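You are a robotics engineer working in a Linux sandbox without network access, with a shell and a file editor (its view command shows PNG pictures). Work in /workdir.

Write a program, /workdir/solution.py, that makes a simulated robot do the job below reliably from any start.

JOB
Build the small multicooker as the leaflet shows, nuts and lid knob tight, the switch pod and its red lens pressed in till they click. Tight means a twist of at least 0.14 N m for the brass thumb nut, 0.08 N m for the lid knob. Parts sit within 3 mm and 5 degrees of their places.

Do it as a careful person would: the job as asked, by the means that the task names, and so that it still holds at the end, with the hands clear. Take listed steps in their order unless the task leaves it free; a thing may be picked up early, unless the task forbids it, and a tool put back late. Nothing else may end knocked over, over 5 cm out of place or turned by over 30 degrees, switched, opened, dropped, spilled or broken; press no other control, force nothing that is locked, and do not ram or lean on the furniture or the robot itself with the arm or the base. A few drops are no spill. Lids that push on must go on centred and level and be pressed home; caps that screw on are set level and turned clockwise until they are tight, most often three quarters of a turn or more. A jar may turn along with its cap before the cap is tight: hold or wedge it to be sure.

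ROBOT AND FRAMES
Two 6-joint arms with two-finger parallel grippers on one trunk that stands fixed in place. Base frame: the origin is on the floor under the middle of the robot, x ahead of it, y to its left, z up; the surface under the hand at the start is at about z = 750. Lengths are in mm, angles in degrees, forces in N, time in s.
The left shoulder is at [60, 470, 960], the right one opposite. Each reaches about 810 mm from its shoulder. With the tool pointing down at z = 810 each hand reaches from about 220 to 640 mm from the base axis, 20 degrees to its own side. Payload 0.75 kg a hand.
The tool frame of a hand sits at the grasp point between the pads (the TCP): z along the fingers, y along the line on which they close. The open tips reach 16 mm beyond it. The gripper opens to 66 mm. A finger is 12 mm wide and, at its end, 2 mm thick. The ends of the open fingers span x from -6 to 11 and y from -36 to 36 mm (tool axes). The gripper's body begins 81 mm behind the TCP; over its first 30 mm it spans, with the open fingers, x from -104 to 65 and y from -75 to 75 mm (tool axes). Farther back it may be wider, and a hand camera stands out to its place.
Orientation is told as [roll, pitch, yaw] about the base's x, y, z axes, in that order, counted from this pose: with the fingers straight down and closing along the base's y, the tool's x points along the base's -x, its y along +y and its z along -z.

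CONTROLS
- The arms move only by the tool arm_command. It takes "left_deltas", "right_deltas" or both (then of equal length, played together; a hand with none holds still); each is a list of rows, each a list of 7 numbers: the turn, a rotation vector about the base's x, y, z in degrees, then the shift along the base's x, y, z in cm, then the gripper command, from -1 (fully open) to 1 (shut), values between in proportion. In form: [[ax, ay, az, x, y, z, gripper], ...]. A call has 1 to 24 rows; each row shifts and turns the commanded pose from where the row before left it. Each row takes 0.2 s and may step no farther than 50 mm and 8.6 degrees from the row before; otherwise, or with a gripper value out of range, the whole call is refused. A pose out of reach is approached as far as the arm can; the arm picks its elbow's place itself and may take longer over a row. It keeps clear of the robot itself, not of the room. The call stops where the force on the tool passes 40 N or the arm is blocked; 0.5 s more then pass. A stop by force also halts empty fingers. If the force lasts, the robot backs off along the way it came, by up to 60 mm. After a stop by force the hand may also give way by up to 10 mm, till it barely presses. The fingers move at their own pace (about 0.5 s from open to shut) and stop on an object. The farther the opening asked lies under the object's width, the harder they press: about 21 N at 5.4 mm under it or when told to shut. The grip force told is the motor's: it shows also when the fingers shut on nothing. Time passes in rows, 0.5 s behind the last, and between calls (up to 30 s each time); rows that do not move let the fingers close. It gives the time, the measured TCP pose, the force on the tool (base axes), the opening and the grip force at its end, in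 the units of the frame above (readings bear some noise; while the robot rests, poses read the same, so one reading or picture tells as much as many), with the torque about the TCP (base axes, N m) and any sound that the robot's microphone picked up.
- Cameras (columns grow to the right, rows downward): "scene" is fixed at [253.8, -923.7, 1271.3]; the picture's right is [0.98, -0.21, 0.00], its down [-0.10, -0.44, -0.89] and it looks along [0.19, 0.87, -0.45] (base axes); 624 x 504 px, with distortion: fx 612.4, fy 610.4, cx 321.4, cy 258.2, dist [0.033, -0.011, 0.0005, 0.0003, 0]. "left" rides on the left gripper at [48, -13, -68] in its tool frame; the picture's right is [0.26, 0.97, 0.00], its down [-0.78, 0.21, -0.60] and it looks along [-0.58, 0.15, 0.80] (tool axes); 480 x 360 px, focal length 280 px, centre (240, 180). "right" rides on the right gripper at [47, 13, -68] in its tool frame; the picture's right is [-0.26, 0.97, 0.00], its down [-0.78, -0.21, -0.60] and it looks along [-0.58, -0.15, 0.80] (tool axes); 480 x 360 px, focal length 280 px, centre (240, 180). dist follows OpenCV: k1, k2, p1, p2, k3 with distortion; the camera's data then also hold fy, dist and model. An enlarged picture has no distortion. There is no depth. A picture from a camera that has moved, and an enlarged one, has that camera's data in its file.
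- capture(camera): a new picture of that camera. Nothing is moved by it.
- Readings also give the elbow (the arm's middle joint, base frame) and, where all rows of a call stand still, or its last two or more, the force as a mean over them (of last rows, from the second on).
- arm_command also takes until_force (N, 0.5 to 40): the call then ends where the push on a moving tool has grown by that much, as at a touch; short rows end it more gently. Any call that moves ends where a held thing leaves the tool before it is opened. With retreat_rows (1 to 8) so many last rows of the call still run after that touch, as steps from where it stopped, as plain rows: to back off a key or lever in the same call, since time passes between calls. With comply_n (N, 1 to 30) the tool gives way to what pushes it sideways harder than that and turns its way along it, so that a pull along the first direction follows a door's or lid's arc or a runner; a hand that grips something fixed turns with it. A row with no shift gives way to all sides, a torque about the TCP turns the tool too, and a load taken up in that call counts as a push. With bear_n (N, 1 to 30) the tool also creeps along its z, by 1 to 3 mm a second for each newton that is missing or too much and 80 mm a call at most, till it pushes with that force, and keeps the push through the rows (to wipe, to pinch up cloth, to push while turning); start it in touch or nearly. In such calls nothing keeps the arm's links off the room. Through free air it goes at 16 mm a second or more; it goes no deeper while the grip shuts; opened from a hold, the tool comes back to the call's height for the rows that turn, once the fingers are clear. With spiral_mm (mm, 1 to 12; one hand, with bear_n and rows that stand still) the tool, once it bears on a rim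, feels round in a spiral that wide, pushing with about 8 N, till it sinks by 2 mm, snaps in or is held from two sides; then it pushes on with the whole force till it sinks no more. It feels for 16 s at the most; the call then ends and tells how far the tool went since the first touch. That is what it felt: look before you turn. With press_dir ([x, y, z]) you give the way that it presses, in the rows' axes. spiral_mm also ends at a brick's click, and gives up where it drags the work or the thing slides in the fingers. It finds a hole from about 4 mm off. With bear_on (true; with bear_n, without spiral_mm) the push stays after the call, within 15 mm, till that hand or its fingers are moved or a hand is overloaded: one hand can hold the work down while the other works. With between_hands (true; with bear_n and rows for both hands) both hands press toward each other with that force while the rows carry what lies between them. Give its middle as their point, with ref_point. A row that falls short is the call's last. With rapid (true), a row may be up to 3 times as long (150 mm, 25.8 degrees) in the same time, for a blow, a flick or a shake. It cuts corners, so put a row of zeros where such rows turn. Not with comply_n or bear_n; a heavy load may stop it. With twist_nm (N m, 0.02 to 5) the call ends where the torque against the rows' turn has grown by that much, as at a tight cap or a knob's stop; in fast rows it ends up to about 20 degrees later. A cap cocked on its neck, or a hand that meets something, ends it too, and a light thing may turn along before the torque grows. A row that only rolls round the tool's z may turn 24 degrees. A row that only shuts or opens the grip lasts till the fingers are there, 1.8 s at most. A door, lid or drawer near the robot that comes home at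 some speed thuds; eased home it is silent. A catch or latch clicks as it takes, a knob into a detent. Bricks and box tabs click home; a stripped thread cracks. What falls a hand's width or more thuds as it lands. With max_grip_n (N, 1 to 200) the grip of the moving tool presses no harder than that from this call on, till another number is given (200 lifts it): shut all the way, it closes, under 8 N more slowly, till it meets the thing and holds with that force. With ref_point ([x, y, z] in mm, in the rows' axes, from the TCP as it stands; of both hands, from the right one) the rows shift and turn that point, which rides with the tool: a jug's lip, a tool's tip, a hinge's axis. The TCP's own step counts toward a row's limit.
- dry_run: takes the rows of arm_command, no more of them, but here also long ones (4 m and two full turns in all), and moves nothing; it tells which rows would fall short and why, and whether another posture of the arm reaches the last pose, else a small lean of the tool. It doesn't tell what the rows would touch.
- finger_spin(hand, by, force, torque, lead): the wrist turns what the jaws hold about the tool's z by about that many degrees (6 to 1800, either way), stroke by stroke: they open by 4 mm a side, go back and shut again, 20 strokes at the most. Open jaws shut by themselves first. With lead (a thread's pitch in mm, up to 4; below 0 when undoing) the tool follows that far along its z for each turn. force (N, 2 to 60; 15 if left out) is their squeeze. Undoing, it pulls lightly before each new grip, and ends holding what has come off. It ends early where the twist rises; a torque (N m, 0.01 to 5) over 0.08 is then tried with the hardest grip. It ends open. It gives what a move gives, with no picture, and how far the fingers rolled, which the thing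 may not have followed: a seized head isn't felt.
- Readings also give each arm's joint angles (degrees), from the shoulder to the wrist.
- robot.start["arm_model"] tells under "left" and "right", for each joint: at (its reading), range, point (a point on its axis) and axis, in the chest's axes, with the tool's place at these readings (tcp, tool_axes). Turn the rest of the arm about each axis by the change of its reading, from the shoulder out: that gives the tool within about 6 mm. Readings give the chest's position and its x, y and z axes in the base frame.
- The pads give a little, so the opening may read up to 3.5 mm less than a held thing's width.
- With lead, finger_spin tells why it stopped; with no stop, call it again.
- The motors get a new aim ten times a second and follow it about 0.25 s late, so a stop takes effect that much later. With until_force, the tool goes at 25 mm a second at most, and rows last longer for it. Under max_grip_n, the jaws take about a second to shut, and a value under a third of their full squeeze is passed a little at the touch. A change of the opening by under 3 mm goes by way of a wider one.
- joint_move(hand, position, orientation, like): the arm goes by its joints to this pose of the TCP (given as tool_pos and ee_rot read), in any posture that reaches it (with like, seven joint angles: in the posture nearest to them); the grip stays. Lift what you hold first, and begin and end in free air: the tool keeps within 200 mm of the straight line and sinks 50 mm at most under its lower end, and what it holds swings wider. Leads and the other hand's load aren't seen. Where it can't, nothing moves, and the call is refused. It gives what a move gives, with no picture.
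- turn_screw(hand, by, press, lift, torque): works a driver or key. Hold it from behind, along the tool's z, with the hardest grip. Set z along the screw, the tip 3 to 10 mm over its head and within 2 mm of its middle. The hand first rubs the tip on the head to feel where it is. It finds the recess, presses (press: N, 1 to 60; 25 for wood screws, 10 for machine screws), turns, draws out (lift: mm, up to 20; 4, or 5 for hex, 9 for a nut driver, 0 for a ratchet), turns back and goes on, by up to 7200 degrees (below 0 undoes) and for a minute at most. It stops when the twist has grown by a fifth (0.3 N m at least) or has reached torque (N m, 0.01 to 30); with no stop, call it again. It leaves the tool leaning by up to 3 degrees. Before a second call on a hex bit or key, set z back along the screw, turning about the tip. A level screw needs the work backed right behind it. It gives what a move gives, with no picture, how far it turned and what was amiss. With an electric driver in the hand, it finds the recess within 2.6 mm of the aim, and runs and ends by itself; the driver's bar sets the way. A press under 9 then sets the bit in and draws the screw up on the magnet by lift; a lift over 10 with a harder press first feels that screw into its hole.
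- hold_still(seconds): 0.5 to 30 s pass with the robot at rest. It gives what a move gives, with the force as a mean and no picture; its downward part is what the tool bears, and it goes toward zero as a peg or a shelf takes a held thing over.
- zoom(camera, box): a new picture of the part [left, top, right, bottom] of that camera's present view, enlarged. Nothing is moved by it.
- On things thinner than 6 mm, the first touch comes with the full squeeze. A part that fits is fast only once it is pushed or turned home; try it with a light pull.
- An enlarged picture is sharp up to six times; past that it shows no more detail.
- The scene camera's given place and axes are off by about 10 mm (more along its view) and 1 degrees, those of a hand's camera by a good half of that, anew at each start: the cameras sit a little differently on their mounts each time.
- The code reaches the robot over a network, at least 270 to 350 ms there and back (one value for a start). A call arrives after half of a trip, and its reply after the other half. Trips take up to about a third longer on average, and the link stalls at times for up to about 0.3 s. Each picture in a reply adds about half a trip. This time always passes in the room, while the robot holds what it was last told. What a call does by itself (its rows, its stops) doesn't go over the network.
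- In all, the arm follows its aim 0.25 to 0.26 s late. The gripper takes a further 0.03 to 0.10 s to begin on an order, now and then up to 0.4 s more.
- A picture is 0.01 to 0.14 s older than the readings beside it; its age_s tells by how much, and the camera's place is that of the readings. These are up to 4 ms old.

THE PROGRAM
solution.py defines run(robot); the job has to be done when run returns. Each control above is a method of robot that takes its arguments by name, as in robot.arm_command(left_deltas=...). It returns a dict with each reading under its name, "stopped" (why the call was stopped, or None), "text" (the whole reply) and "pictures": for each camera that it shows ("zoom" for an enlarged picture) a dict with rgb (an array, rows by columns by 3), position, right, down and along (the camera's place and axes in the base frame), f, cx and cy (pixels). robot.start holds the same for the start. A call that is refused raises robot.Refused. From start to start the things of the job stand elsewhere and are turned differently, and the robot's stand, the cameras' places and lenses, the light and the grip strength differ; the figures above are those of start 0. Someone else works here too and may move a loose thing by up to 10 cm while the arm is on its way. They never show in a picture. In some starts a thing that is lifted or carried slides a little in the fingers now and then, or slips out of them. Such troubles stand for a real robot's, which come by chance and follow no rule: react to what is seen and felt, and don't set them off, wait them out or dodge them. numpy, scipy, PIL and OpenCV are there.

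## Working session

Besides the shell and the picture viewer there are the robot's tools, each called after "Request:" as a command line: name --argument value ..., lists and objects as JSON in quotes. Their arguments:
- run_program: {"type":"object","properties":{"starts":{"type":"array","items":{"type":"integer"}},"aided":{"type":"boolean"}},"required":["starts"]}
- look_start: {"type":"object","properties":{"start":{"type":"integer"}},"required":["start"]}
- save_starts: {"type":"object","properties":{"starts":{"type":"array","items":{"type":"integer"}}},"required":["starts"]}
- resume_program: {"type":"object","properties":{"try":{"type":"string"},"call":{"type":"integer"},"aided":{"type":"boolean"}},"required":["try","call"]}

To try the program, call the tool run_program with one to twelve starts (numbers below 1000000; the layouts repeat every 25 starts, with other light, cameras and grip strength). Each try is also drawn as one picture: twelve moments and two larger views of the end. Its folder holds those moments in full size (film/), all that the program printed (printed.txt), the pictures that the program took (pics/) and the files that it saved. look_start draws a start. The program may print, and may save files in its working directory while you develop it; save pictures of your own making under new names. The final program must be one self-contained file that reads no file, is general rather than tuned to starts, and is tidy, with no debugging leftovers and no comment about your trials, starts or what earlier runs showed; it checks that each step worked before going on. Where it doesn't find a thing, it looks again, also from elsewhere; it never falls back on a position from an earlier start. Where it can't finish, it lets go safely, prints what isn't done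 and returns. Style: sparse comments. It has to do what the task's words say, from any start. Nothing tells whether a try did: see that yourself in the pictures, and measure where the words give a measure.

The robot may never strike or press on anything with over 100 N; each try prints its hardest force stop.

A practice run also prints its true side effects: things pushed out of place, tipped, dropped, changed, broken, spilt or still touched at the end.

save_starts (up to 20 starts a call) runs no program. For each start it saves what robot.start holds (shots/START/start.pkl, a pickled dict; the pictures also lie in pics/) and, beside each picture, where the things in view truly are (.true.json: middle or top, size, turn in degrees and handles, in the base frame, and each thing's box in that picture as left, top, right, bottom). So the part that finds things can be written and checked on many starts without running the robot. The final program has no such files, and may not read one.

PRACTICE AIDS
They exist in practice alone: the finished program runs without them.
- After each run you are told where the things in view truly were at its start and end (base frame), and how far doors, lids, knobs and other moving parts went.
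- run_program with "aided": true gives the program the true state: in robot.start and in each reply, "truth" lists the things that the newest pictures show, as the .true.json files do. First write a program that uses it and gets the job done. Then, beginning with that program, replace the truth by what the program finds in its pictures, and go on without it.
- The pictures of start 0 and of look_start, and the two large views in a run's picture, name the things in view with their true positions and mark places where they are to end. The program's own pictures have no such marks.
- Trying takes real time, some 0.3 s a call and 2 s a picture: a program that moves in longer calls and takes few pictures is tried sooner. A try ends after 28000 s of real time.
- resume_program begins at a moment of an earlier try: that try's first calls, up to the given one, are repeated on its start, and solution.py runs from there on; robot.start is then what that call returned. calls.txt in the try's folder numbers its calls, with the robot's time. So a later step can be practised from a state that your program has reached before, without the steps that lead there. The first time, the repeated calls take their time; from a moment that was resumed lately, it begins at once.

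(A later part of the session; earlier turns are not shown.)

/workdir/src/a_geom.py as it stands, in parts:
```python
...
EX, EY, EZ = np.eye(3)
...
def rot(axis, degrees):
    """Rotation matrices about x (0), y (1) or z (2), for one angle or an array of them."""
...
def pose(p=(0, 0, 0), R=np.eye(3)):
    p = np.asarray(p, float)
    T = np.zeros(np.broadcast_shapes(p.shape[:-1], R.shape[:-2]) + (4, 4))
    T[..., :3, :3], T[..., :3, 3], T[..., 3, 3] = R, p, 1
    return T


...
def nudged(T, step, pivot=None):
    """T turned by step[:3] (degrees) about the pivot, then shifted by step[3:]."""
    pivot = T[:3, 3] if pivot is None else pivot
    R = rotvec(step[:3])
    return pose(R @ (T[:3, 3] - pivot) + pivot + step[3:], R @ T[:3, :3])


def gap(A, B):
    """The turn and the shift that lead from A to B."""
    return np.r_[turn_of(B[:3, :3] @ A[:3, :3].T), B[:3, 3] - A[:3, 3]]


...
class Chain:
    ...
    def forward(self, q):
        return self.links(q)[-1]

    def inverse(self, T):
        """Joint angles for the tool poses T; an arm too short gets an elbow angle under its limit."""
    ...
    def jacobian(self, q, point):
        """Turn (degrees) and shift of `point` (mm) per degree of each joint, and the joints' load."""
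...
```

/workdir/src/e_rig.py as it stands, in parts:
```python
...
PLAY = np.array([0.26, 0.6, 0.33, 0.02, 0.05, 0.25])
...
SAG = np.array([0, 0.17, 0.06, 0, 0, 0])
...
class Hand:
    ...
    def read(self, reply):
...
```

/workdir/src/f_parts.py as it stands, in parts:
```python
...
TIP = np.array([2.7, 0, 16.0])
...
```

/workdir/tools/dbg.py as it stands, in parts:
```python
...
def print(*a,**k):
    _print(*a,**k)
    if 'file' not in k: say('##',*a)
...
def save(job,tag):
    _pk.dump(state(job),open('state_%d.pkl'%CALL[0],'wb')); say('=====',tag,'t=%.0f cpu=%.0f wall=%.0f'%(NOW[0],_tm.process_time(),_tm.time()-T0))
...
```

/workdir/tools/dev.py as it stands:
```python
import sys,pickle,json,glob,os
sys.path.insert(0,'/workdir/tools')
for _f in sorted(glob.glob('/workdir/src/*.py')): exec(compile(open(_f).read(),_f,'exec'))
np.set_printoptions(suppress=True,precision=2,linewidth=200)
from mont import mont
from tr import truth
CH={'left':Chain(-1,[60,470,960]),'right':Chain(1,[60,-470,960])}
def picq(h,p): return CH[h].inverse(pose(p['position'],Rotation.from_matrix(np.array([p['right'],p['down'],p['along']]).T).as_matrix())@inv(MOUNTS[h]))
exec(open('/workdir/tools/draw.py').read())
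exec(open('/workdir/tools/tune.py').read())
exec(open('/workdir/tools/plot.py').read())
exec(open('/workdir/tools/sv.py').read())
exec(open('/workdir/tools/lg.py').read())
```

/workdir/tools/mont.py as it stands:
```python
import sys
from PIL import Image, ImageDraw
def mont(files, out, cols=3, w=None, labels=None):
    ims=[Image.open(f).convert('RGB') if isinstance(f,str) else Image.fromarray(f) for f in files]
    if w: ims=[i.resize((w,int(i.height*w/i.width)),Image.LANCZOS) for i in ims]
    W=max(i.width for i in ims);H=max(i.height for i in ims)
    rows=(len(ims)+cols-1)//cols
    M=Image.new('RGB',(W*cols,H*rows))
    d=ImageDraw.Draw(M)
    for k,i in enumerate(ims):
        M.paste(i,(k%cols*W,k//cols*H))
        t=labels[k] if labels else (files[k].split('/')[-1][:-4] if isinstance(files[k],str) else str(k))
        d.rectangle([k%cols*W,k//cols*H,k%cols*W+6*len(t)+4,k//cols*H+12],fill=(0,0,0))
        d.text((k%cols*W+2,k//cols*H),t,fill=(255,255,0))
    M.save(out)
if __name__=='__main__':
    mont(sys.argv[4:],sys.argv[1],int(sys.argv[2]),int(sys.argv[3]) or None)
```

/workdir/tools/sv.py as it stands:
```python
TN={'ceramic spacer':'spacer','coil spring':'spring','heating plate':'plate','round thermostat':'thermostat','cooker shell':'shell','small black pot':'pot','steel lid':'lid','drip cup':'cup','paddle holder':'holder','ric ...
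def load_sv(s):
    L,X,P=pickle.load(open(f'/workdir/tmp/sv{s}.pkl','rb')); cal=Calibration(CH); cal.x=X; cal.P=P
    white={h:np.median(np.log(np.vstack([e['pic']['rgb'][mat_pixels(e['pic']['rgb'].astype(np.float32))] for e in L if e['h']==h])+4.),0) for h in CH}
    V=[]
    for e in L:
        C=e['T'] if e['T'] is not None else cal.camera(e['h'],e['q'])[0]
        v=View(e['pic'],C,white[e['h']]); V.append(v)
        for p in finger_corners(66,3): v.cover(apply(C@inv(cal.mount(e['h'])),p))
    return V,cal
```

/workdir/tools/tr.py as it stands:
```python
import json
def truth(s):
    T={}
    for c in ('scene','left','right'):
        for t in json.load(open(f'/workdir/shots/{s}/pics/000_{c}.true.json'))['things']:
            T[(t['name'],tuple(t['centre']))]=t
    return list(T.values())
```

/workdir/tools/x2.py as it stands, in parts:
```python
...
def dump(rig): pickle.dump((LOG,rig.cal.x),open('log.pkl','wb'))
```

```bash
cd /workdir && sed -n '/site/,$p' runs/015_start0/trace.txt | head -75; sed -n '/site/,$p' runs/015_start4/trace.txt | head -60
```

```text
  76 site [411.8  84.1 762.6] 10.8 origin [449.8  29.4 762. ]
  76 ===== spring t=171 cpu=50 wall=238
  76 PICK spring left [499. 174. 770.] tilt 0 -> seat tilt 0
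  77 travel left [499. 171. 846.] err [-0.1  0.1 -0.3  1.5 -1.2  2.4]
  79   search 0.72 share 0.91
  79 confirm spring True [-0.7  0.1 -0.   0.  -0.   0.8] tilt 0 drift [ 0.  -0.1  0.1  0.4  0.6  0.1]
  82   settle [2.2 1.  1.3] 3
  85   settle [ 1.1 -1.3  3.6] 3
  85 ## Setback: the fingers do not get round the spring
  86   touch [ 0.1  0.1  0.1 -0.1  0.  -2.3] F [-1.1 -0.1 -2.6]
  86 ===== spring t=191 cpu=52 wall=256
  86 PICK spring left [499. 174. 771.] tilt 0 -> seat tilt 0
  87 travel left [499. 172. 847.] err [ 0.1 -0.2 -0.1  0.5 -0.  -0.4]
  89   search 0.70 share 0.87
  89 confirm spring True [-0.2 -0.1  0.  -0.   0.  -0.3] tilt 0 drift [ 0.  -0.1  0.1  0.2  0.4  0.3]
  90   settle [-2.8  1.1 -4.8] 1
  93   settle [-0.1  0.6 -0. ] 3
  94 picked True open 22.9 of 23.6
  95 travel left [411.  81. 823.] err [-0.4 -0.3 -0.5 -1.4  0.3  1.4]
  97   size_up 0.79 len 1410 [ 0.3 -0.2 -0.   0.6 -0.3  0.1] open 22.9
  97   parent 0.72 len 4358 [-0.2  0.1 -0.1 -0.2 -0.2  0.2]
  99   size_up 0.88 len 1409 [ 0.3 -0.1 -0.   0.6 -0.3  0.1] open 22.9
  99   parent 0.78 len 1137 [-0.  -0.  -0.  -0.1  0.   0.1]
  99 lined up [-0.3 -0.4 -0.  -0.1  0.5  2.6]
 100   touch [-0.5 -0.3 -0.   1.6 -2.1  6.2] F [ 0.9 -1.5  9.9]
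 100 ## Setback: the spring does not go in
 101   touch [ 0.4  0.3  0.1 -0.1  0.5 -3.6] F [ 0.4  0.  -3.2]
 101 ===== spring t=214 cpu=55 wall=291
 102 travel left [410.  81. 823.] err [-0.  -0.1 -0.1  0.8 -0.1  1.8]
 104   size_up 0.84 len 1424 [-1.4 -1.8 -0.1  0.4  0.1 -0.4] open 22.9
 104   parent 0.71 len 4705 [-0.1  0.1 -0.   0.1  0.1  0.3]
 106   size_up 0.70 len 1390 [-0.9 -4.6 -0.  -1.2  0.2  0.8] open 22.9
 106   parent 0.85 len 920 [-0.1 -0.  -0.  -0.1  0.1  0.1]
 108   size_up 0.72 len 1424 [-0.7 -4.8  0.  -1.3  0.2  1. ] open 22.9
 108   parent 0.85 len 891 [-0.  -0.  -0.  -0.   0.3  0.5]
 108 lined up [-0.2 -0.3 -0.  -0.1 -0.5  1.9]
 109   touch [-0.   0.3 -0.1 -0.3 -0.9  1.1] F [ 0.6 -0.2  3.8]
 111   touch [ 0.3  0.5 -0.1 -1.   0.7 -4. ] F [ 0.7  0.4 -2.6]
 113   parent 0.54 len 1345 [-0.  -0.  -0.   0.2 -0.   0.1]
 113 inspect 0.84 [-1.1  2.  -0.  -0.4  0.3 -0.2]
 113 built spring
 113 ===== spacer t=230 cpu=57 wall=316
 113 PICK spacer left [341. 173. 769.] tilt 0 -> seat tilt 0
 114 travel left [339. 171. 843.] err [-0.3 -0.4 -0.3  0.4 -0.4  0.5]
 116   search 0.60 share 0.71
 116 confirm spacer True [-1.1  0.7  0.   0.3  1.1  3.9] tilt 1 drift [ 0.  -0.   0.1  0.3 -0.2 -0.2]
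 117   settle [-0.1  0.2 -0.2] 1
 118   settle [-0.6  0.1  0. ] 1
 119 picked True open 14.8 of 15.6
 121 travel left [479.  97. 842.] err [-0.  -0.1  0.2  0.6 -1.1  2.6]
 123   size_up 0.67 len 1073 [ 0.2  0.1  0.  -0.5 -0.5  0.7] open 14.8
 123   parent 0.80 len 3800 [-0.  -0.1 -0.  -0.1 -0.3  0.1]
 125   size_up 0.68 len 1080 [ 0.1 -0.1  0.  -0.5 -0.5  0.6] open 14.8
 125   parent 0.85 len 1365 [-0.1  0.   0.2  0.1  0.2  0.1]
 127   size_up 0.68 len 1070 [-0.1 -0.1  0.  -0.5 -0.5  0.7] open 14.8
 127   parent 0.79 len 1354 [-0.1 -0.  -0.1  0.1  0.1 -0. ]
 129   size_up 0.68 len 1072 [ 0.2 -0.1  0.  -0.5 -0.5  0.6] open 14.8
 129   parent 0.81 len 1370 [ 0.   0.   0.2 -0.3 -0.1 -0.1]
 129 lined up [-0.1  0.2  0.  -0.  -0.8  1.2]
 130   touch [ 0.1  0.2  0.  -0.8  0.2  0. ] F [-1.9  0.7  1.4]
 131   touch [-0.   0.1  0.  -0.5 -0.6  4.2] F [-0.4 -0.1  7.7]
 133   touch [ 0.   0.2 -0.1  0.2 -0.3 -3. ] F [ 2.4 -3.4 -1.5]
 135   parent 0.77 len 2226 [ 0.1 -0.1  0.1  0.1  0.2 -0.2]
 135 inspect 0.80 [ 0.9 -2.   0.  -0.5 -0.7  4.3]
 135 ## Setback: the spacer is not on its seat
 136   touch [-0.1 -0.1  0.1  0.6 -0.2  2. ] F [-6.9  6.3 -0.6]
 136 ===== spacer t=267 cpu=60 wall=368
 136 PICK spacer left [476.  96. 791.] tilt 0 -> seat tilt 0
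 137 travel left [479.  96. 865.] err [-0.3 -0.4 -0.   2.  -2.3  4. ]
 139   detect spacer 0.32 [694. 156. 758.]
 141 travel left [664. 160. 863.] err [-0.4 -0.4  0.1 -0.8  3.2  1.4]
 143   detect spacer 0.38 [684. 154. 758.]
 143 found [('spacer', 691, 156, 758, 87)]
 143 confirm spacer False [-39.7  78.1 -22.3 208.5  58.7 -26.2] tilt 87 drift [ 0.  -0.  -0.  -0.   0.2 -0.2]
 143 picked False open 65.6 of 15.6
  47 site [ 347.9 -173.   762.6] 0.6 origin [ 392.9 -172.1  762. ]
  47 ===== spring t=121 cpu=48 wall=184
  47 PICK spring right [366.  77. 770.] tilt 15 -> seat tilt 15
  48 travel right [359.  66. 845.] err [ 0.3 -0.1  0.   0.6  0.9  3.6]
  50   search 0.71 share 0.84
  50 confirm spring True [ 0.3 -0.3 -0.   0.2  0.2 -0.2] tilt 1 drift [ 0.1  0.4  0.1 -2.1 -0.9  0.3]
  52   settle [0.5 0.2 0.3] 2
  54   settle [ 0.4 -0.4 -0. ] 2
  55 picked True open 21.9 of 23.6
  56 travel right [ 348. -173.  823.] err [-0.3  0.1 -0.1  1.6 -1.4 -2.9]
  58   size_up 0.85 len 1241 [ 0.   0.2 -0.   0.9 -0.5 -0.4] open 21.9
  58   parent 0.66 len 2880 [ 0.  -0.   0.1  0.4  0.5  0.2]
  60   size_up 0.83 len 1232 [ 0.1  0.3 -0.1  0.9 -0.6 -0.4] open 21.9
  60   parent 0.47 len 1309 [ 0.   0.1 -0.   0.1 -0.8  0.4]
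  62   size_up 0.82 len 1241 [ 0.1  0.3 -0.   0.9 -0.5 -0.3] open 21.9
  62   parent 0.41 len 1155 [ 0.   0.  -0.   0.   0.8 -0.2]
  64   size_up 0.77 len 1232 [-0.2  0.3  0.   0.9 -0.4 -0.4] open 21.9
  64   parent 0.49 len 992 [-0.   0.  -0.  -0.3 -0.3 -0.2]
  66   size_up 0.83 len 1241 [ 0.1  0.3 -0.   0.9 -0.5 -0.4] open 21.9
  66   parent 0.63 len 1018 [-0.1  0.  -0.   0.3  0.5 -0.4]
  66 lined up [ 0.   0.2 -0.   0.4  0.4  0.8]
  67   touch [-0.1 -0.5  0.1  0.4  1.   2.3] F [-2.1 -1.8  6.1]
  69   touch [ 0.2 -0.2 -0.2 -0.9  0.2 -1.2] F [ 1.6  1.1 -1.9]
  71   parent 0.57 len 1135 [ 0.  -0.   0.  -0.  -0.2 -0. ]
  71 inspect 0.78 [ 1.  -0.3  0.   0.6  1.4 -0.4]
  71 built spring
  71 ===== spacer t=156 cpu=52 wall=229
  71 PICK spacer right [343. -36. 770.] tilt 0 -> seat tilt 0
  72 travel right [345. -37. 844.] err [-0.5 -0.3  0.1  2.2  1.8  4.8]
  74   search 0.66 share 0.76
  74 confirm spacer True [-0.7 -1.1 -0.  -0.8  0.7  3.5] tilt 2 drift [-0.   0.1 -0.  -0.7 -0.5  0.3]
  77   settle [-0.1  1.1  1.2] 3
  80   settle [0.8 0.8 3.7] 3
  80 ## Setback: the fingers do not get round the spacer
  81   touch [-0.3  0.4  0.3 -1.6  0.5 -2.5] F [ 1.1 -0.1 -3.1]
  81 ===== spacer t=174 cpu=53 wall=245
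  81 PICK spacer right [342. -35. 773.] tilt 2 -> seat tilt 0
  82 travel right [343. -36. 848.] err [-0.2  0.   0.4 -0.8  0.1 -1.7]
  84   search 0.64 share 0.75
  84 confirm spacer True [-0.8 -0.1 -0.  -0.   0.  -0.3] tilt 2 drift [ 0.   0.   0.1 -0.4 -0.5  0.5]
  87   settle [2.3 2.1 2. ] 3
  90   settle [-0.3 -0.5  0.6] 3
  91 picked True open 14.8 of 15.6
  92 travel right [ 417. -172.  842.] err [ 0.2  0.   0.   1.1 -0.1  1.1]
  94   size_up 0.69 len 1049 [-0.5  1.7  0.   0.1 -0.2  0.5] open 14.8
  94   parent 0.77 len 3100 [ 0.2  0.1 -0.  -0.5 -0.7 -0.1]
  96   size_up 0.67 len 1062 [-0.5  1.7  0.   0.1 -0.2  0.5] open 14.8
  96   parent 0.85 len 917 [ 0.   0.  -0.  -0.1 -0.1 -0.1]
  98   size_up 0.66 len 1060 [-0.7  0.8  0.   0.2 -0.1  0.3] open 14.8
  98   parent 0.83 len 669 [ 0.   0.  -0.1  0.1 -0.1 -0. ]
 100   size_up 0.66 len 1042 [-0.6  1.7  0.   0.1 -0.2  0.5] open 14.8
 100   parent 0.78 len 564 [ 0.   0.  -0.1 -0.  -0.  -0.1]
 102   size_up 0.65 len 1047 [-0.5  1.8  0.   0.1 -0.2  0.6] open 14.8
 102   parent 0.82 len 711 [ 0.   0.   0.   0.1  0.1 -0. ]
 102 lined up [ 0.1 -0.6  0.   0.5  1.   1.4]
 103   touch [ 0.   0.2  0.  -0.4  0.3  2.1] F [ 0.5 -0.6  2. ]
 104   touch [-0.1  0.2 -0.  -0.4  0.7  4. ] F [-1.5 -1.1  9.3]
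 106   touch [-0.1 -0.2 -0.2 -0.7 -1.5 -2.6] F [ 0.4  0.  -3. ]
 108   parent 0.82 len 2291 [-0.  -0.1  0.1 -0.3 -0.3 -0.1]
 108 inspect 0.74 [-0.3 -0.8 -0.  -0.6  0.7  3.8]
```

```bash
cd /workdir && cat > tmp/j.py <<'E'
exec(open('/workdir/tools/dev.py').read())
J=pickle.load(open(glob.glob('runs/'+sys.argv[1])[0]+'/joints.pkl','rb'))
for e in J[int(sys.argv[2]):int(sys.argv[3])]:
    w=np.r_[[e['q0']],e['way']]; 
    print(e['call'],e['hand'][0],len(e['rows']),'T' if e['k'].get('touching') else ' ','last',w[-1]-w[max(-len(w),-4)],'err',e['q']-w[-1],'aim-q',e['aim']-e['q'])
E
python tmp/j.py 015_start0 16 62
```

```text
25 l 23   last [ -0.     4.91   7.63   0.   -12.53  -0.01] err [ 0.46 -0.19  0.1  -0.11  0.26  0.19] aim-q [-0.2   0.79  0.23  0.11 -0.31 -0.42]
28 l 3   last [-0.43  3.38  2.44  0.18 -6.29 -0.25] err [-0.22 -0.03 -0.33 -0.06  0.4   0.06] aim-q [-0.04  0.63  0.66  0.08 -0.45 -0.31]
29 l 1   last [ 0.22  0.    0.38  0.06 -0.46 -0.06] err [-0.09 -0.01  0.19 -0.07 -0.09  0.02] aim-q [ 0.35  0.62  0.14  0.09  0.04 -0.27]
30 l 1   last [ 0.    0.   -0.17  0.29  0.07 -0.21] err [ 0.02  0.1  -0.05 -0.15  0.34  0.14] aim-q [ 0.27  0.52 -0.28  0.17 -0.29 -0.39]
31 l 3   last [ 0.    1.75  0.43  0.12 -2.51 -0.12] err [ 0.06 -0.19  0.05  0.01 -0.02 -0.14] aim-q [ 0.21  0.79  0.28  0.01 -0.03 -0.11]
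32 l 1   last [ 0.    0.    0.   -0.16  0.1   0.27] err [ 0.04  0.13  0.22 -0.21  0.03  0.54] aim-q [ 0.17  0.53  0.1   0.19  0.02 -0.29]
33 l 1   last [ 0.    0.   -0.16  0.12 -0.24 -0.46] err [ 0.03  0.05  0.13 -0.05 -0.19  0.35] aim-q [ 0.14  0.47 -0.46  0.07  0.14 -0.6 ]
35 l 18   last [-3.15  2.15  1.38  0.02 -3.49  3.75] err [ 0.02  0.23  0.32 -0.08 -0.52  0.3 ] aim-q [-0.28  0.37  0.01  0.08  0.47 -0.05]
37 l 1   last [-0.33  0.61  0.    0.94 -0.76 -1.  ] err [ 0.04  0.06  0.04  0.08  0.05 -0.2 ] aim-q [-0.3   0.54  0.19 -0.06 -0.1  -0.05]
38 l 3 T last [ 0.    0.97  0.   -0.17 -1.02  0.29] err [-0.03 -0.24  0.1   0.07 -0.26  0.03] aim-q [-0.25  0.84  0.1  -0.09  0.21  0.22]
40 l 3 T last [ 0.   -2.01 -0.32 -0.38  2.24  0.18] err [-0.03  0.11  0.16  0.17 -0.2  -0.21] aim-q [-0.21 -0.71 -0.49 -0.19  0.25  0.46]
41 l 3   last [ 0.   -5.68 -1.97 -0.3   7.56  0.33] err [-0.03  0.15  0.17  0.2  -0.25 -0.22] aim-q [-0.19 -0.75 -0.5  -0.22  0.3   0.47]
42 l 9   last [ 2.87  2.28 -3.82 -0.09  1.62  8.88] err [ 0.27  0.02  0.11 -0.16 -0.18  0.05] aim-q [-0.01  0.58 -0.44  0.14  0.23  0.2 ]
45 l 3   last [-0.32  3.97  2.25  0.03 -6.28 -0.08] err [-0.08 -0.07 -0.13 -0.29 -0.12  0.09] aim-q [-0.18  0.67  0.46  0.31  0.07 -0.32]
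46 l 1   last [ 0.    0.    0.24  0.49 -0.04 -0.29] err [-0.03  0.04 -0.1  -0.38 -0.14  0.19] aim-q [-0.21  0.58  0.43  0.4   0.09 -0.44]
47 l 1   last [ 0.    0.    0.    0.45  0.27 -0.26] err [-0.01  0.08  0.05 -0.07 -0.09 -0.05] aim-q [-0.19  0.5   0.31  0.09  0.14 -0.2 ]
48 l 3   last [ 0.13  1.93  0.42 -0.19 -2.36  0.31] err [-0.12 -0.05 -0.23  0.24  0.27 -0.32] aim-q [ 0.38  0.65  0.56 -0.26 -0.32  0.57]
49 l 1   last [ 0.    0.    0.33  0.05 -0.4   0.03] err [ 0.01  0.   -0.02 -0.04  0.1  -0.03] aim-q [ 0.29  0.61  0.35  0.06 -0.15  0.28]
51 l 19   last [  0.     8.95   4.47  -0.   -13.39  -0.  ] err [ 0.01  0.2  -0.2  -0.24  0.16  0.47] aim-q [-0.27  0.4   0.53  0.22 -0.21 -0.72]
53 l 1   last [-0.58  0.    2.05  1.74 -3.84 -1.82] err [ 0.24  0.    0.02 -0.33  0.09  0.51] aim-q [-0.5   0.54  0.31  0.35 -0.14 -0.76]
54 l 3 T last [-0.24  1.06  0.    0.36 -1.01 -0.56] err [ 0.12 -0.35  0.23 -0.18  0.04  0.22] aim-q [-0.38  0.95  0.09  0.2  -0.09 -0.47]
56 l 3 T last [ 0.   -2.05 -0.28 -0.28  2.12  0.26] err [-0.23 -0.24  0.3   0.09  0.27 -0.14] aim-q [-0.13 -0.36 -0.63 -0.11 -0.22  0.39]
57 l 3   last [ 0.14 -5.38 -2.14 -0.2   7.17  0.24] err [-0.16 -0.05  0.45  0.16 -0.06 -0.17] aim-q [ 0.42 -0.55 -0.78 -0.18  0.11  0.42]
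58 l 16   last [-0.    2.58  3.51  0.   -6.08 -0.01] err [-0.02 -0.1  -0.22 -0.1  -0.09  0.04] aim-q [0.28 0.7  0.55 0.08 0.04 0.22]
60 l 3   last [ 0.    3.44  2.37  0.07 -5.41 -0.21] err [ 0.02 -0.27  0.23 -0.04 -0.32  0.16] aim-q [ 0.24  0.87  0.1   0.04  0.27 -0.41]
61 l 1   last [ 0.    0.27 -0.23 -0.02  0.32 -0.12] err [ 0.03  0.26 -0.16 -0.    0.33  0.13] aim-q [ 0.21  0.34 -0.17  0.05 -0.28 -0.38]
62 l 1   last [ 0.   -0.26  0.16 -0.07 -0.33 -0.07] err [-0.01  0.16  0.15 -0.22 -0.06 -0.52] aim-q [ 0.23 -0.76  0.18  0.2   0.01  0.27]
63 l 2   last [ 0.    1.54  0.39  0.25 -2.17  0.5 ] err [-0.   -0.62  0.28 -0.24 -0.21  0.01] aim-q [0.23 1.22 0.05 0.26 0.16 0.24]
64 l 6 T last [ 0.   -2.37 -1.71  0.03  4.08 -0.03] err [-0.01  0.55  0.01 -0.06  0.41 -0.07] aim-q [ 0.24 -1.15 -0.34  0.08 -0.36 -0.16]
65 l 5   last [ 0.08  0.09 -0.16  0.15 -0.37  0.27] err [-0.02  0.1   0.08 -0.02  0.09  0.19] aim-q [ 0.28  0.5  -0.41  0.04 -0.14  0.06]
67 l 3   last [ 0.    3.35  2.08 -0.01 -5.59 -0.22] err [ 0.02 -0.09  0.1  -0.01  0.05  0.19] aim-q [ 0.25  0.69  0.23  0.05 -0.1  -0.44]
68 l 3   last [ 0.    1.78  0.44 -0.04 -2.28 -0.14] err [ 0.01  0.28 -0.18  0.05  0.19  0.1 ] aim-q [ 0.24  0.32  0.51 -0.07 -0.24 -0.35]
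69 l 1   last [ 0.   -0.28  0.18 -0.08 -0.19 -0.07] err [ 0.01  0.21  0.11  0.1  -0.03  0.02] aim-q [ 0.23 -0.81  0.22 -0.12 -0.02 -0.27]
70 l 1   last [ 0.   -0.27  0.   -0.12 -0.09 -0.  ] err [-0.   -0.08  0.31 -0.13 -0.42 -0.04] aim-q [ 0.23 -0.52 -0.01  0.11  0.37 -0.22]
72 l 6 T last [ 0.65 -4.15  8.07  0.15 -3.79  6.65] err [ 0.17  0.11 -0.24 -0.39 -0.52 -0.81] aim-q [ 0.09 -0.71  0.57  0.41  0.47  1.06]
74 l 3 T last [ 0.   -1.64 -0.35  0.01  1.98 -0.02] err [-0.01  0.22  0.07  0.24 -0.06  0.73] aim-q [ 0.09 -0.82 -0.4   0.16  0.11  0.34]
75 l 3   last [ 0.   -4.64 -1.96 -0.11  6.37 -0.86] err [-0.02  0.01  0.26  0.11 -0.09  0.03] aim-q [ 0.12 -0.61 -0.59 -0.13  0.14 -0.28]
77 l 21   last [-1.43  1.01 -0.91 -0.01 -0.06 -8.23] err [-0.04  0.31 -1.05  0.15  0.8  -0.35] aim-q [-0.22  0.29  1.38 -0.16 -0.85  0.1 ]
80 l 3   last [-0.18  2.85  3.52  0.58 -6.65 -0.2 ] err [-0.2  -0.03 -0.15  0.19  0.48 -0.64] aim-q [-0.06  0.63  0.48 -0.17 -0.53  0.39]
81 l 1   last [ 0.2   0.    0.22 -0.19 -0.55  0.64] err [-0.19  0.1  -0.04  0.19  0.32 -0.53] aim-q [ 0.45  0.51  0.37 -0.21 -0.37  0.78]
82 l 1   last [ 0.19  0.    0.   -0.2  -0.34  0.54] err [ 0.27  0.01  0.1  -0.11  0.16  0.45] aim-q [-0.01  0.5   0.24  0.09 -0.21 -0.2 ]
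83 l 3   last [-0.26  1.63  0.34  0.13 -2.24 -0.46] err [ 0.25  0.2  -0.03 -0.01  0.15  0.28] aim-q [-0.51  0.4   0.36  0.03 -0.2  -0.53]
84 l 1   last [-0.24  0.    0.   -0.01 -0.27 -0.27] err [-0.11  0.22 -0.01  0.05  0.28 -0.02] aim-q [-0.15  0.32  0.35 -0.02 -0.33 -0.23]
85 l 1   last [ 0.   -0.4   0.    0.22 -0.1  -0.21] err [-0.01  0.4  -0.01 -0.08  0.09  0.07] aim-q [-0.22 -1.    0.36  0.1  -0.14 -0.32]
86 l 6 T last [ 0.   -2.39 -1.61 -0.06  4.    0.05] err [-0.03  0.28 -0.05  0.09 -0.06  0.02] aim-q [-0.19 -0.88 -0.28 -0.11  0.11  0.23]
87 l 7   last [ 0.01 -0.07  0.12 -0.08 -0.31  5.01] err [ 0.04  0.05 -0.01 -0.18 -0.13 -0.04] aim-q [ 0.22 -0.65  0.34  0.16  0.08  0.29]
```

```bash
cd /workdir && cat tools/plot.py && cat > tmp/j2.py <<'E'
exec(open('/workdir/tools/dev.py').read())
from scipy.optimize import least_squares
def data(run,hand):
    J=[e for e in pickle.load(open('runs/'+run+'/joints.pkl','rb')) if e['hand']==hand]; ch=CH[hand]
    return J,ch
def integ(J,ch,x):
    C=nudged(ch.forward(J[0]['q0']),x); out=[]
    for e in J:
        Cs=[]
        for r in e['rows']: C=nudged(C,np.r_[r[:3],np.array(r[3:6])*10]); Cs.append(C)
        out.append(ch.inverse(np.array(Cs)))
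    return out
if __name__=='__main__':
  for run,hand in (('015_start0','left'),('015_start2','left'),('015_start4','right')):
    J,ch=data(run,hand); ok=np.array([not e['k'].get('touching') and np.abs(e['q']-e['at']).max()<1.2 for e in J])
    load=np.array([ch.jacobian(e['q'],EZ)[1] for e in J]); Q=np.array([e['q'] for e in J])
    def pred(p):
        ways=integ(J,ch,p[:6]); play,sag=p[6:12],p[12:18]; out=[]; q=J[0]['q0']
        for e,w,l in zip(J,ways,load):
            q=e['q0']
            for a in w: q=np.clip(q,a+sag*l-abs(play),a+sag*l+abs(play))
            out.append(q)
        return np.array(out)
    r=least_squares(lambda p:np.r_[((pred(p)-Q)[ok]).ravel(),p[12:]*.1,p[:6]*.01],np.r_[0,0,0,0,0,8,PLAY,SAG],loss='soft_l1',f_scale=.2,diff_step=1e-3,max_nfev=15)
    p=r.x; res=(Q-pred(p))[ok]; print(run,ok.sum(),'off',p[:6],'play',p[6:12],'sag',p[12:]); print('sd',res.std(0)); print(np.corrcoef(res.T))
    print('lag1',[np.corrcoef(res[1:,j],res[:-1,j])[0,1].round(2) for j in range(6)])
    cart=np.array([gap(ch.forward(a),ch.forward(b)) for a,b in zip(pred(p)[ok],Q[ok])]); print('cart sd',cart.std(0),'mine',np.array([gap(ch.forward(e['at']),ch.forward(e['q'])) for e in J])[ok].std(0))
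    pickle.dump((p,pred(p),ok),open('tmp/j_%s.pkl'%run,'wb'))
E
python tmp/j2.py
```

```text
class Fig:
    def __init__(s,r,c,w=260,h=220): s.r,s.c,s.w,s.h=r,c,w,h; s.d={}
    def add(s,i,j,x,y,line=False): s.d.setdefault((i,j),[]).append((np.asarray(x,float),np.asarray(y,float),line))
    def save(s,f):
        im=np.full((s.r*s.h,s.c*s.w,3),255,np.uint8); cols=[(200,0,0),(0,140,0),(0,0,220),(0,140,200),(160,0,160),(0,0,0),(120,120,0)]
        for (i,j),ss in s.d.items():
            X=np.concatenate([a[0] for a in ss]); Y=np.concatenate([a[1] for a in ss]); x0,x1,y0,y1=X.min(),X.max()+1e-9,Y.min(),Y.max()+1e-9
            P=lambda x,y:(int(j*s.w+8+(x-x0)/(x1-x0)*(s.w-16)),int(i*s.h+s.h-16-(y-y0)/(y1-y0)*(s.h-32)))
            cv2.rectangle(im,P(x0,y0),P(x1,y1),(200,200,200))
            if x0<0<x1: cv2.line(im,P(0,y0),P(0,y1),(180,180,180))
            if y0<0<y1: cv2.line(im,P(x0,0),P(x1,0),(180,180,180))
            cv2.putText(im,'x %.3g..%.3g y %.3g..%.3g'%(x0,x1,y0,y1),(j*s.w+6,i*s.h+12),0,.38,(0,0,0),1,cv2.LINE_AA)
            for n,(x,y,l) in enumerate(ss):
                for k in range(len(x)):
                    cv2.circle(im,P(x[k],y[k]),2,cols[n%7],-1)
                    if l and k: cv2.line(im,P(x[k-1],y[k-1]),P(x[k],y[k]),cols[n%7],1,cv2.LINE_AA)
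        cv2.imwrite(f,im)
015_start0 82 off [-0.83 -1.15 -0.02 -0.12 -0.33  8.96] play [0.28 0.74 0.49 0.13 0.1  0.32] sag [ 0.    0.17  0.12  0.25 -0.08  0.  ]
sd [0.1  0.18 0.26 0.13 0.23 0.22]
[[ 1.    0.07 -0.02 -0.17  0.03  0.3 ]
 [ 0.07  1.   -0.69  0.11  0.43  0.09]
 [-0.02 -0.69  1.   -0.15 -0.77 -0.13]
 [-0.17  0.11 -0.15  1.    0.15 -0.37]
 [ 0.03  0.43 -0.77  0.15  1.    0.17]
 [ 0.3   0.09 -0.13 -0.37  0.17  1.  ]]
lag1 [np.float64(0.36), np.float64(0.28), np.float64(0.22), np.float64(0.01), np.float64(0.22), np.float64(0.15)]
cart sd [0.14 0.16 0.19 0.85 0.76 1.12] mine [0.19 0.24 0.2  1.08 0.84 1.7 ]
015_start2 81 off [-1.08 -0.82  0.09  0.3   0.27  8.4 ] play [0.24 0.74 0.52 0.12 0.09 0.33] sag [-0.    0.17  0.12  0.5   1.11  0.  ]
sd [0.15 0.16 0.24 0.15 0.21 0.24]
[[ 1.    0.07 -0.03 -0.44 -0.08  0.51]
 [ 0.07  1.   -0.5  -0.13  0.41  0.08]
 [-0.03 -0.5   1.    0.1  -0.7  -0.1 ]
 [-0.44 -0.13  0.1   1.   -0.03 -0.62]
 [-0.08  0.41 -0.7  -0.03  1.    0.04]
 [ 0.51  0.08 -0.1  -0.62  0.04  1.  ]]
lag1 [np.float64(0.24), np.float64(0.2), np.float64(0.36), np.float64(0.15), np.float64(0.19), np.float64(0.34)]
cart sd [0.17 0.18 0.18 0.91 0.97 1.13] mine [0.27 0.24 0.23 1.33 1.43 1.98]
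015_start4 48 off [ 0.12 -1.03 -0.04  1.54  0.01  5.9 ] play [ 0.24  0.72  0.43 -0.13  0.16  0.36] sag [0.   0.16 0.11 0.98 0.98 0.  ]
sd [0.11 0.15 0.23 0.17 0.23 0.2 ]
[[ 1.   -0.36  0.19 -0.02 -0.1   0.12]
 [-0.36  1.   -0.5  -0.09  0.39 -0.03]
 [ 0.19 -0.5   1.    0.17 -0.81 -0.09]
 [-0.02 -0.09  0.17  1.   -0.1  -0.56]
 [-0.1   0.39 -0.81 -0.1   1.    0.15]
 [ 0.12 -0.03 -0.09 -0.56  0.15  1.  ]]
lag1 [np.float64(0.18), np.float64(0.38), np.float64(-0.02), np.float64(-0.25), np.float64(-0.12), np.float64(-0.13)]
cart sd [0.17 0.15 0.17 0.83 0.78 1.03] mine [0.26 0.18 0.24 1.03 1.08 1.59]
```

```bash
cd /workdir && cat > tmp/j3.py <<'E'
exec(open('/workdir/tmp/j2.py').read().split("if __name__")[0])
F=Fig(4,6)
for run,hand in (('015_start0','left'),('015_start2','left'),('015_start4','right')):
    J,ch=data(run,hand); p,P,ok=pickle.load(open('tmp/j_%s.pkl'%run,'rb')); Q=np.array([e['q'] for e in J]); ways=integ(J,ch,p[:6])
    R=[];S=[]
    for e,a,b in zip(J,P,Q):
        Z=np.kron(np.eye(2),rot(2,ch.side*b[0]).T); R.append(Z@gap(ch.forward(a),ch.forward(b))); r=np.array(e['rows'][-1][:6])*[1,1,1,10,10,10]; S.append(Z@r)
    R,S=np.array(R),np.array(S); dq=np.array([w[-1]-(w[-2] if len(w)>1 else w0[-1]) for w,w0 in zip(ways,[ways[0]]+ways[:-1])])
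    for j in range(6):
        F.add(0,j,np.arcsinh(S[ok,j]),R[ok,j]); F.add(1,j,np.arcsinh(3*dq[ok,j]),(Q-P)[ok,j]); F.add(2,j,np.nonzero(ok)[0],R[ok,j],True)
        F.add(3,j,Q[ok,j],(Q-P)[ok,j])
F.save('tmp/m.png')
E
python tmp/j3.py
```

```text
(no output)
```

View /workdir/tmp/m.png

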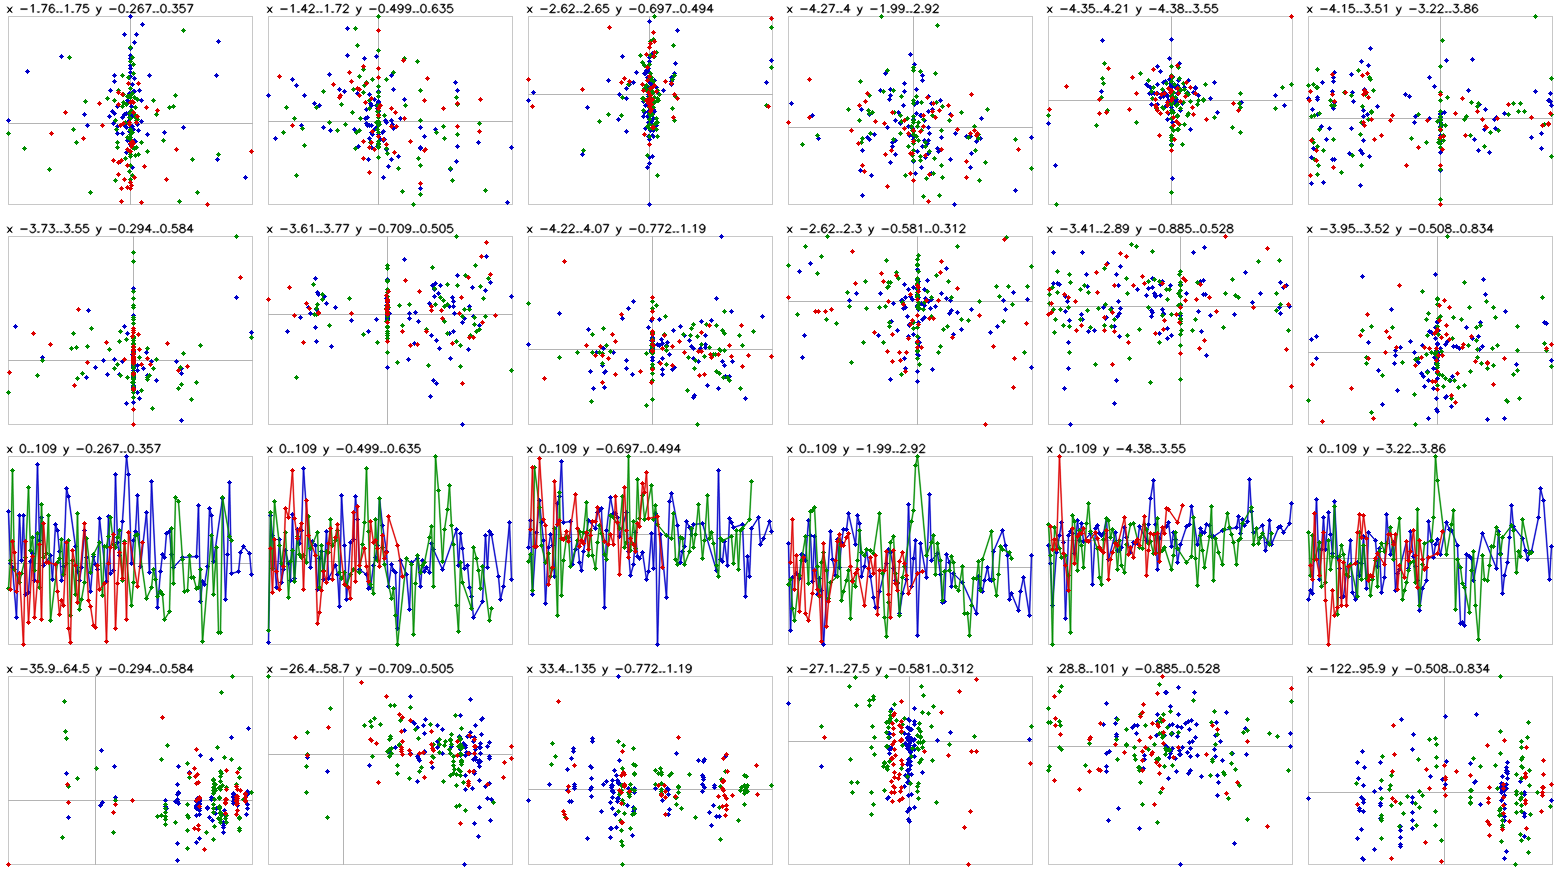

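```bash
cd /workdir && cat > tmp/j4.py <<'E'
exec(open('/workdir/tmp/j2.py').read().split("if __name__")[0])
D=[data(*a) for a in (('015_start0','left'),('015_start2','left'),('015_start4','right'),('015_start0','right'),('015_start4','left'))]
def sim(play,sag,g,touch=False,fast=0):
    out=[]
    for J,ch in D:
        q=J[0]['q0']; C=ch.forward(q-sag*ch.jacobian(q,EZ)[1]); n=0
        for e in J:
            Cs=[]
            for r in e['rows']: C=nudged(C,np.r_[r[:3],np.array(r[3:6])*10]); Cs.append(C)
            l=ch.jacobian(e['q'],EZ)[1]; w=ch.inverse(np.array(Cs))+sag*l; q=e['q0']
            for a in w: q=np.clip(q,a-play,a+play)
            if e['k'].get('touching'): continue
            res=e['q']-q
            if np.abs(res).max()<1.3 and n>3: out.append(np.r_[gap(ch.forward(q)@pose(TIP),ch.forward(e['q'])@pose(TIP)),len(e['rows'])])
            n+=1; C=ch.forward(w[-1]+max(g,1/(n+.3))*np.clip(res,-1,1)*(np.abs(w[-1]-q)>.8*play)-sag*l)
    return np.array(out)
for play in ([.26,.6,.33,.02,.05,.25],[.26,.73,.48,.12,.1,.33],[.26,.68,.44,.08,.08,.3]):
  for sag in ([0,.17,.06,0,0,0],[0,.17,.115,0,0,0],[0,.17,.115,.4,.4,0],[0,.19,.17,.8,.8,0]):
    print(play,sag,[np.sqrt(np.mean(sim(np.array(play),np.array(sag),g)[:,3:6]**2,0)) for g in (.1,.25,.5)])
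E
python tmp/j4.py
```

```text
[0.26, 0.6, 0.33, 0.02, 0.05, 0.25] [0, 0.17, 0.06, 0, 0, 0] [array([1.01, 1.03, 1.71]), array([1.01, 1.01, 1.71]), array([1.04, 1.06, 1.78])]
[0.26, 0.6, 0.33, 0.02, 0.05, 0.25] [0, 0.17, 0.115, 0, 0, 0] [array([1.01, 1.03, 1.65]), array([1.02, 1.04, 1.67]), array([1.07, 1.11, 1.75])]
[0.26, 0.6, 0.33, 0.02, 0.05, 0.25] [0, 0.17, 0.115, 0.4, 0.4, 0] [array([1.02, 1.03, 1.65]), array([1.02, 1.05, 1.66]), array([1.07, 1.12, 1.77])]
[0.26, 0.6, 0.33, 0.02, 0.05, 0.25] [0, 0.19, 0.17, 0.8, 0.8, 0] [array([1.17, 1.16, 1.95]), array([1.1 , 1.13, 1.95]), array([1.09, 1.18, 1.92])]
[0.26, 0.73, 0.48, 0.12, 0.1, 0.33] [0, 0.17, 0.06, 0, 0, 0] [array([0.88, 1.02, 1.19]), array([0.89, 0.99, 1.19]), array([0.94, 1.02, 1.29])]
[0.26, 0.73, 0.48, 0.12, 0.1, 0.33] [0, 0.17, 0.115, 0, 0, 0] [array([0.88, 0.92, 1.18]), array([0.88, 0.92, 1.19]), array([0.95, 0.99, 1.23])]
[0.26, 0.73, 0.48, 0.12, 0.1, 0.33] [0, 0.17, 0.115, 0.4, 0.4, 0] [array([0.88, 0.91, 1.19]), array([0.89, 0.92, 1.19]), array([0.96, 1.  , 1.28])]
[0.26, 0.73, 0.48, 0.12, 0.1, 0.33] [0, 0.19, 0.17, 0.8, 0.8, 0] [array([0.98, 0.99, 1.58]), array([0.9 , 0.98, 1.53]), array([0.92, 1.03, 1.49])]
[0.26, 0.68, 0.44, 0.08, 0.08, 0.3] [0, 0.17, 0.06, 0, 0, 0] [array([0.89, 1.  , 1.3 ]), array([0.88, 0.95, 1.28]), array([0.93, 0.99, 1.36])]
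[0.26, 0.68, 0.44, 0.08, 0.08, 0.3] [0, 0.17, 0.115, 0, 0, 0] [array([0.88, 0.95, 1.27]), array([0.88, 0.95, 1.27]), array([0.94, 0.97, 1.3 ])]
[0.26, 0.68, 0.44, 0.08, 0.08, 0.3] [0, 0.17, 0.115, 0.4, 0.4, 0] [array([0.89, 0.95, 1.27]), array([0.89, 0.96, 1.27]), array([0.95, 1.01, 1.31])]
[0.26, 0.68, 0.44, 0.08, 0.08, 0.3] [0, 0.19, 0.17, 0.8, 0.8, 0] [array([1.01, 1.02, 1.66]), array([0.95, 0.98, 1.63]), array([0.93, 1.04, 1.56])]
```

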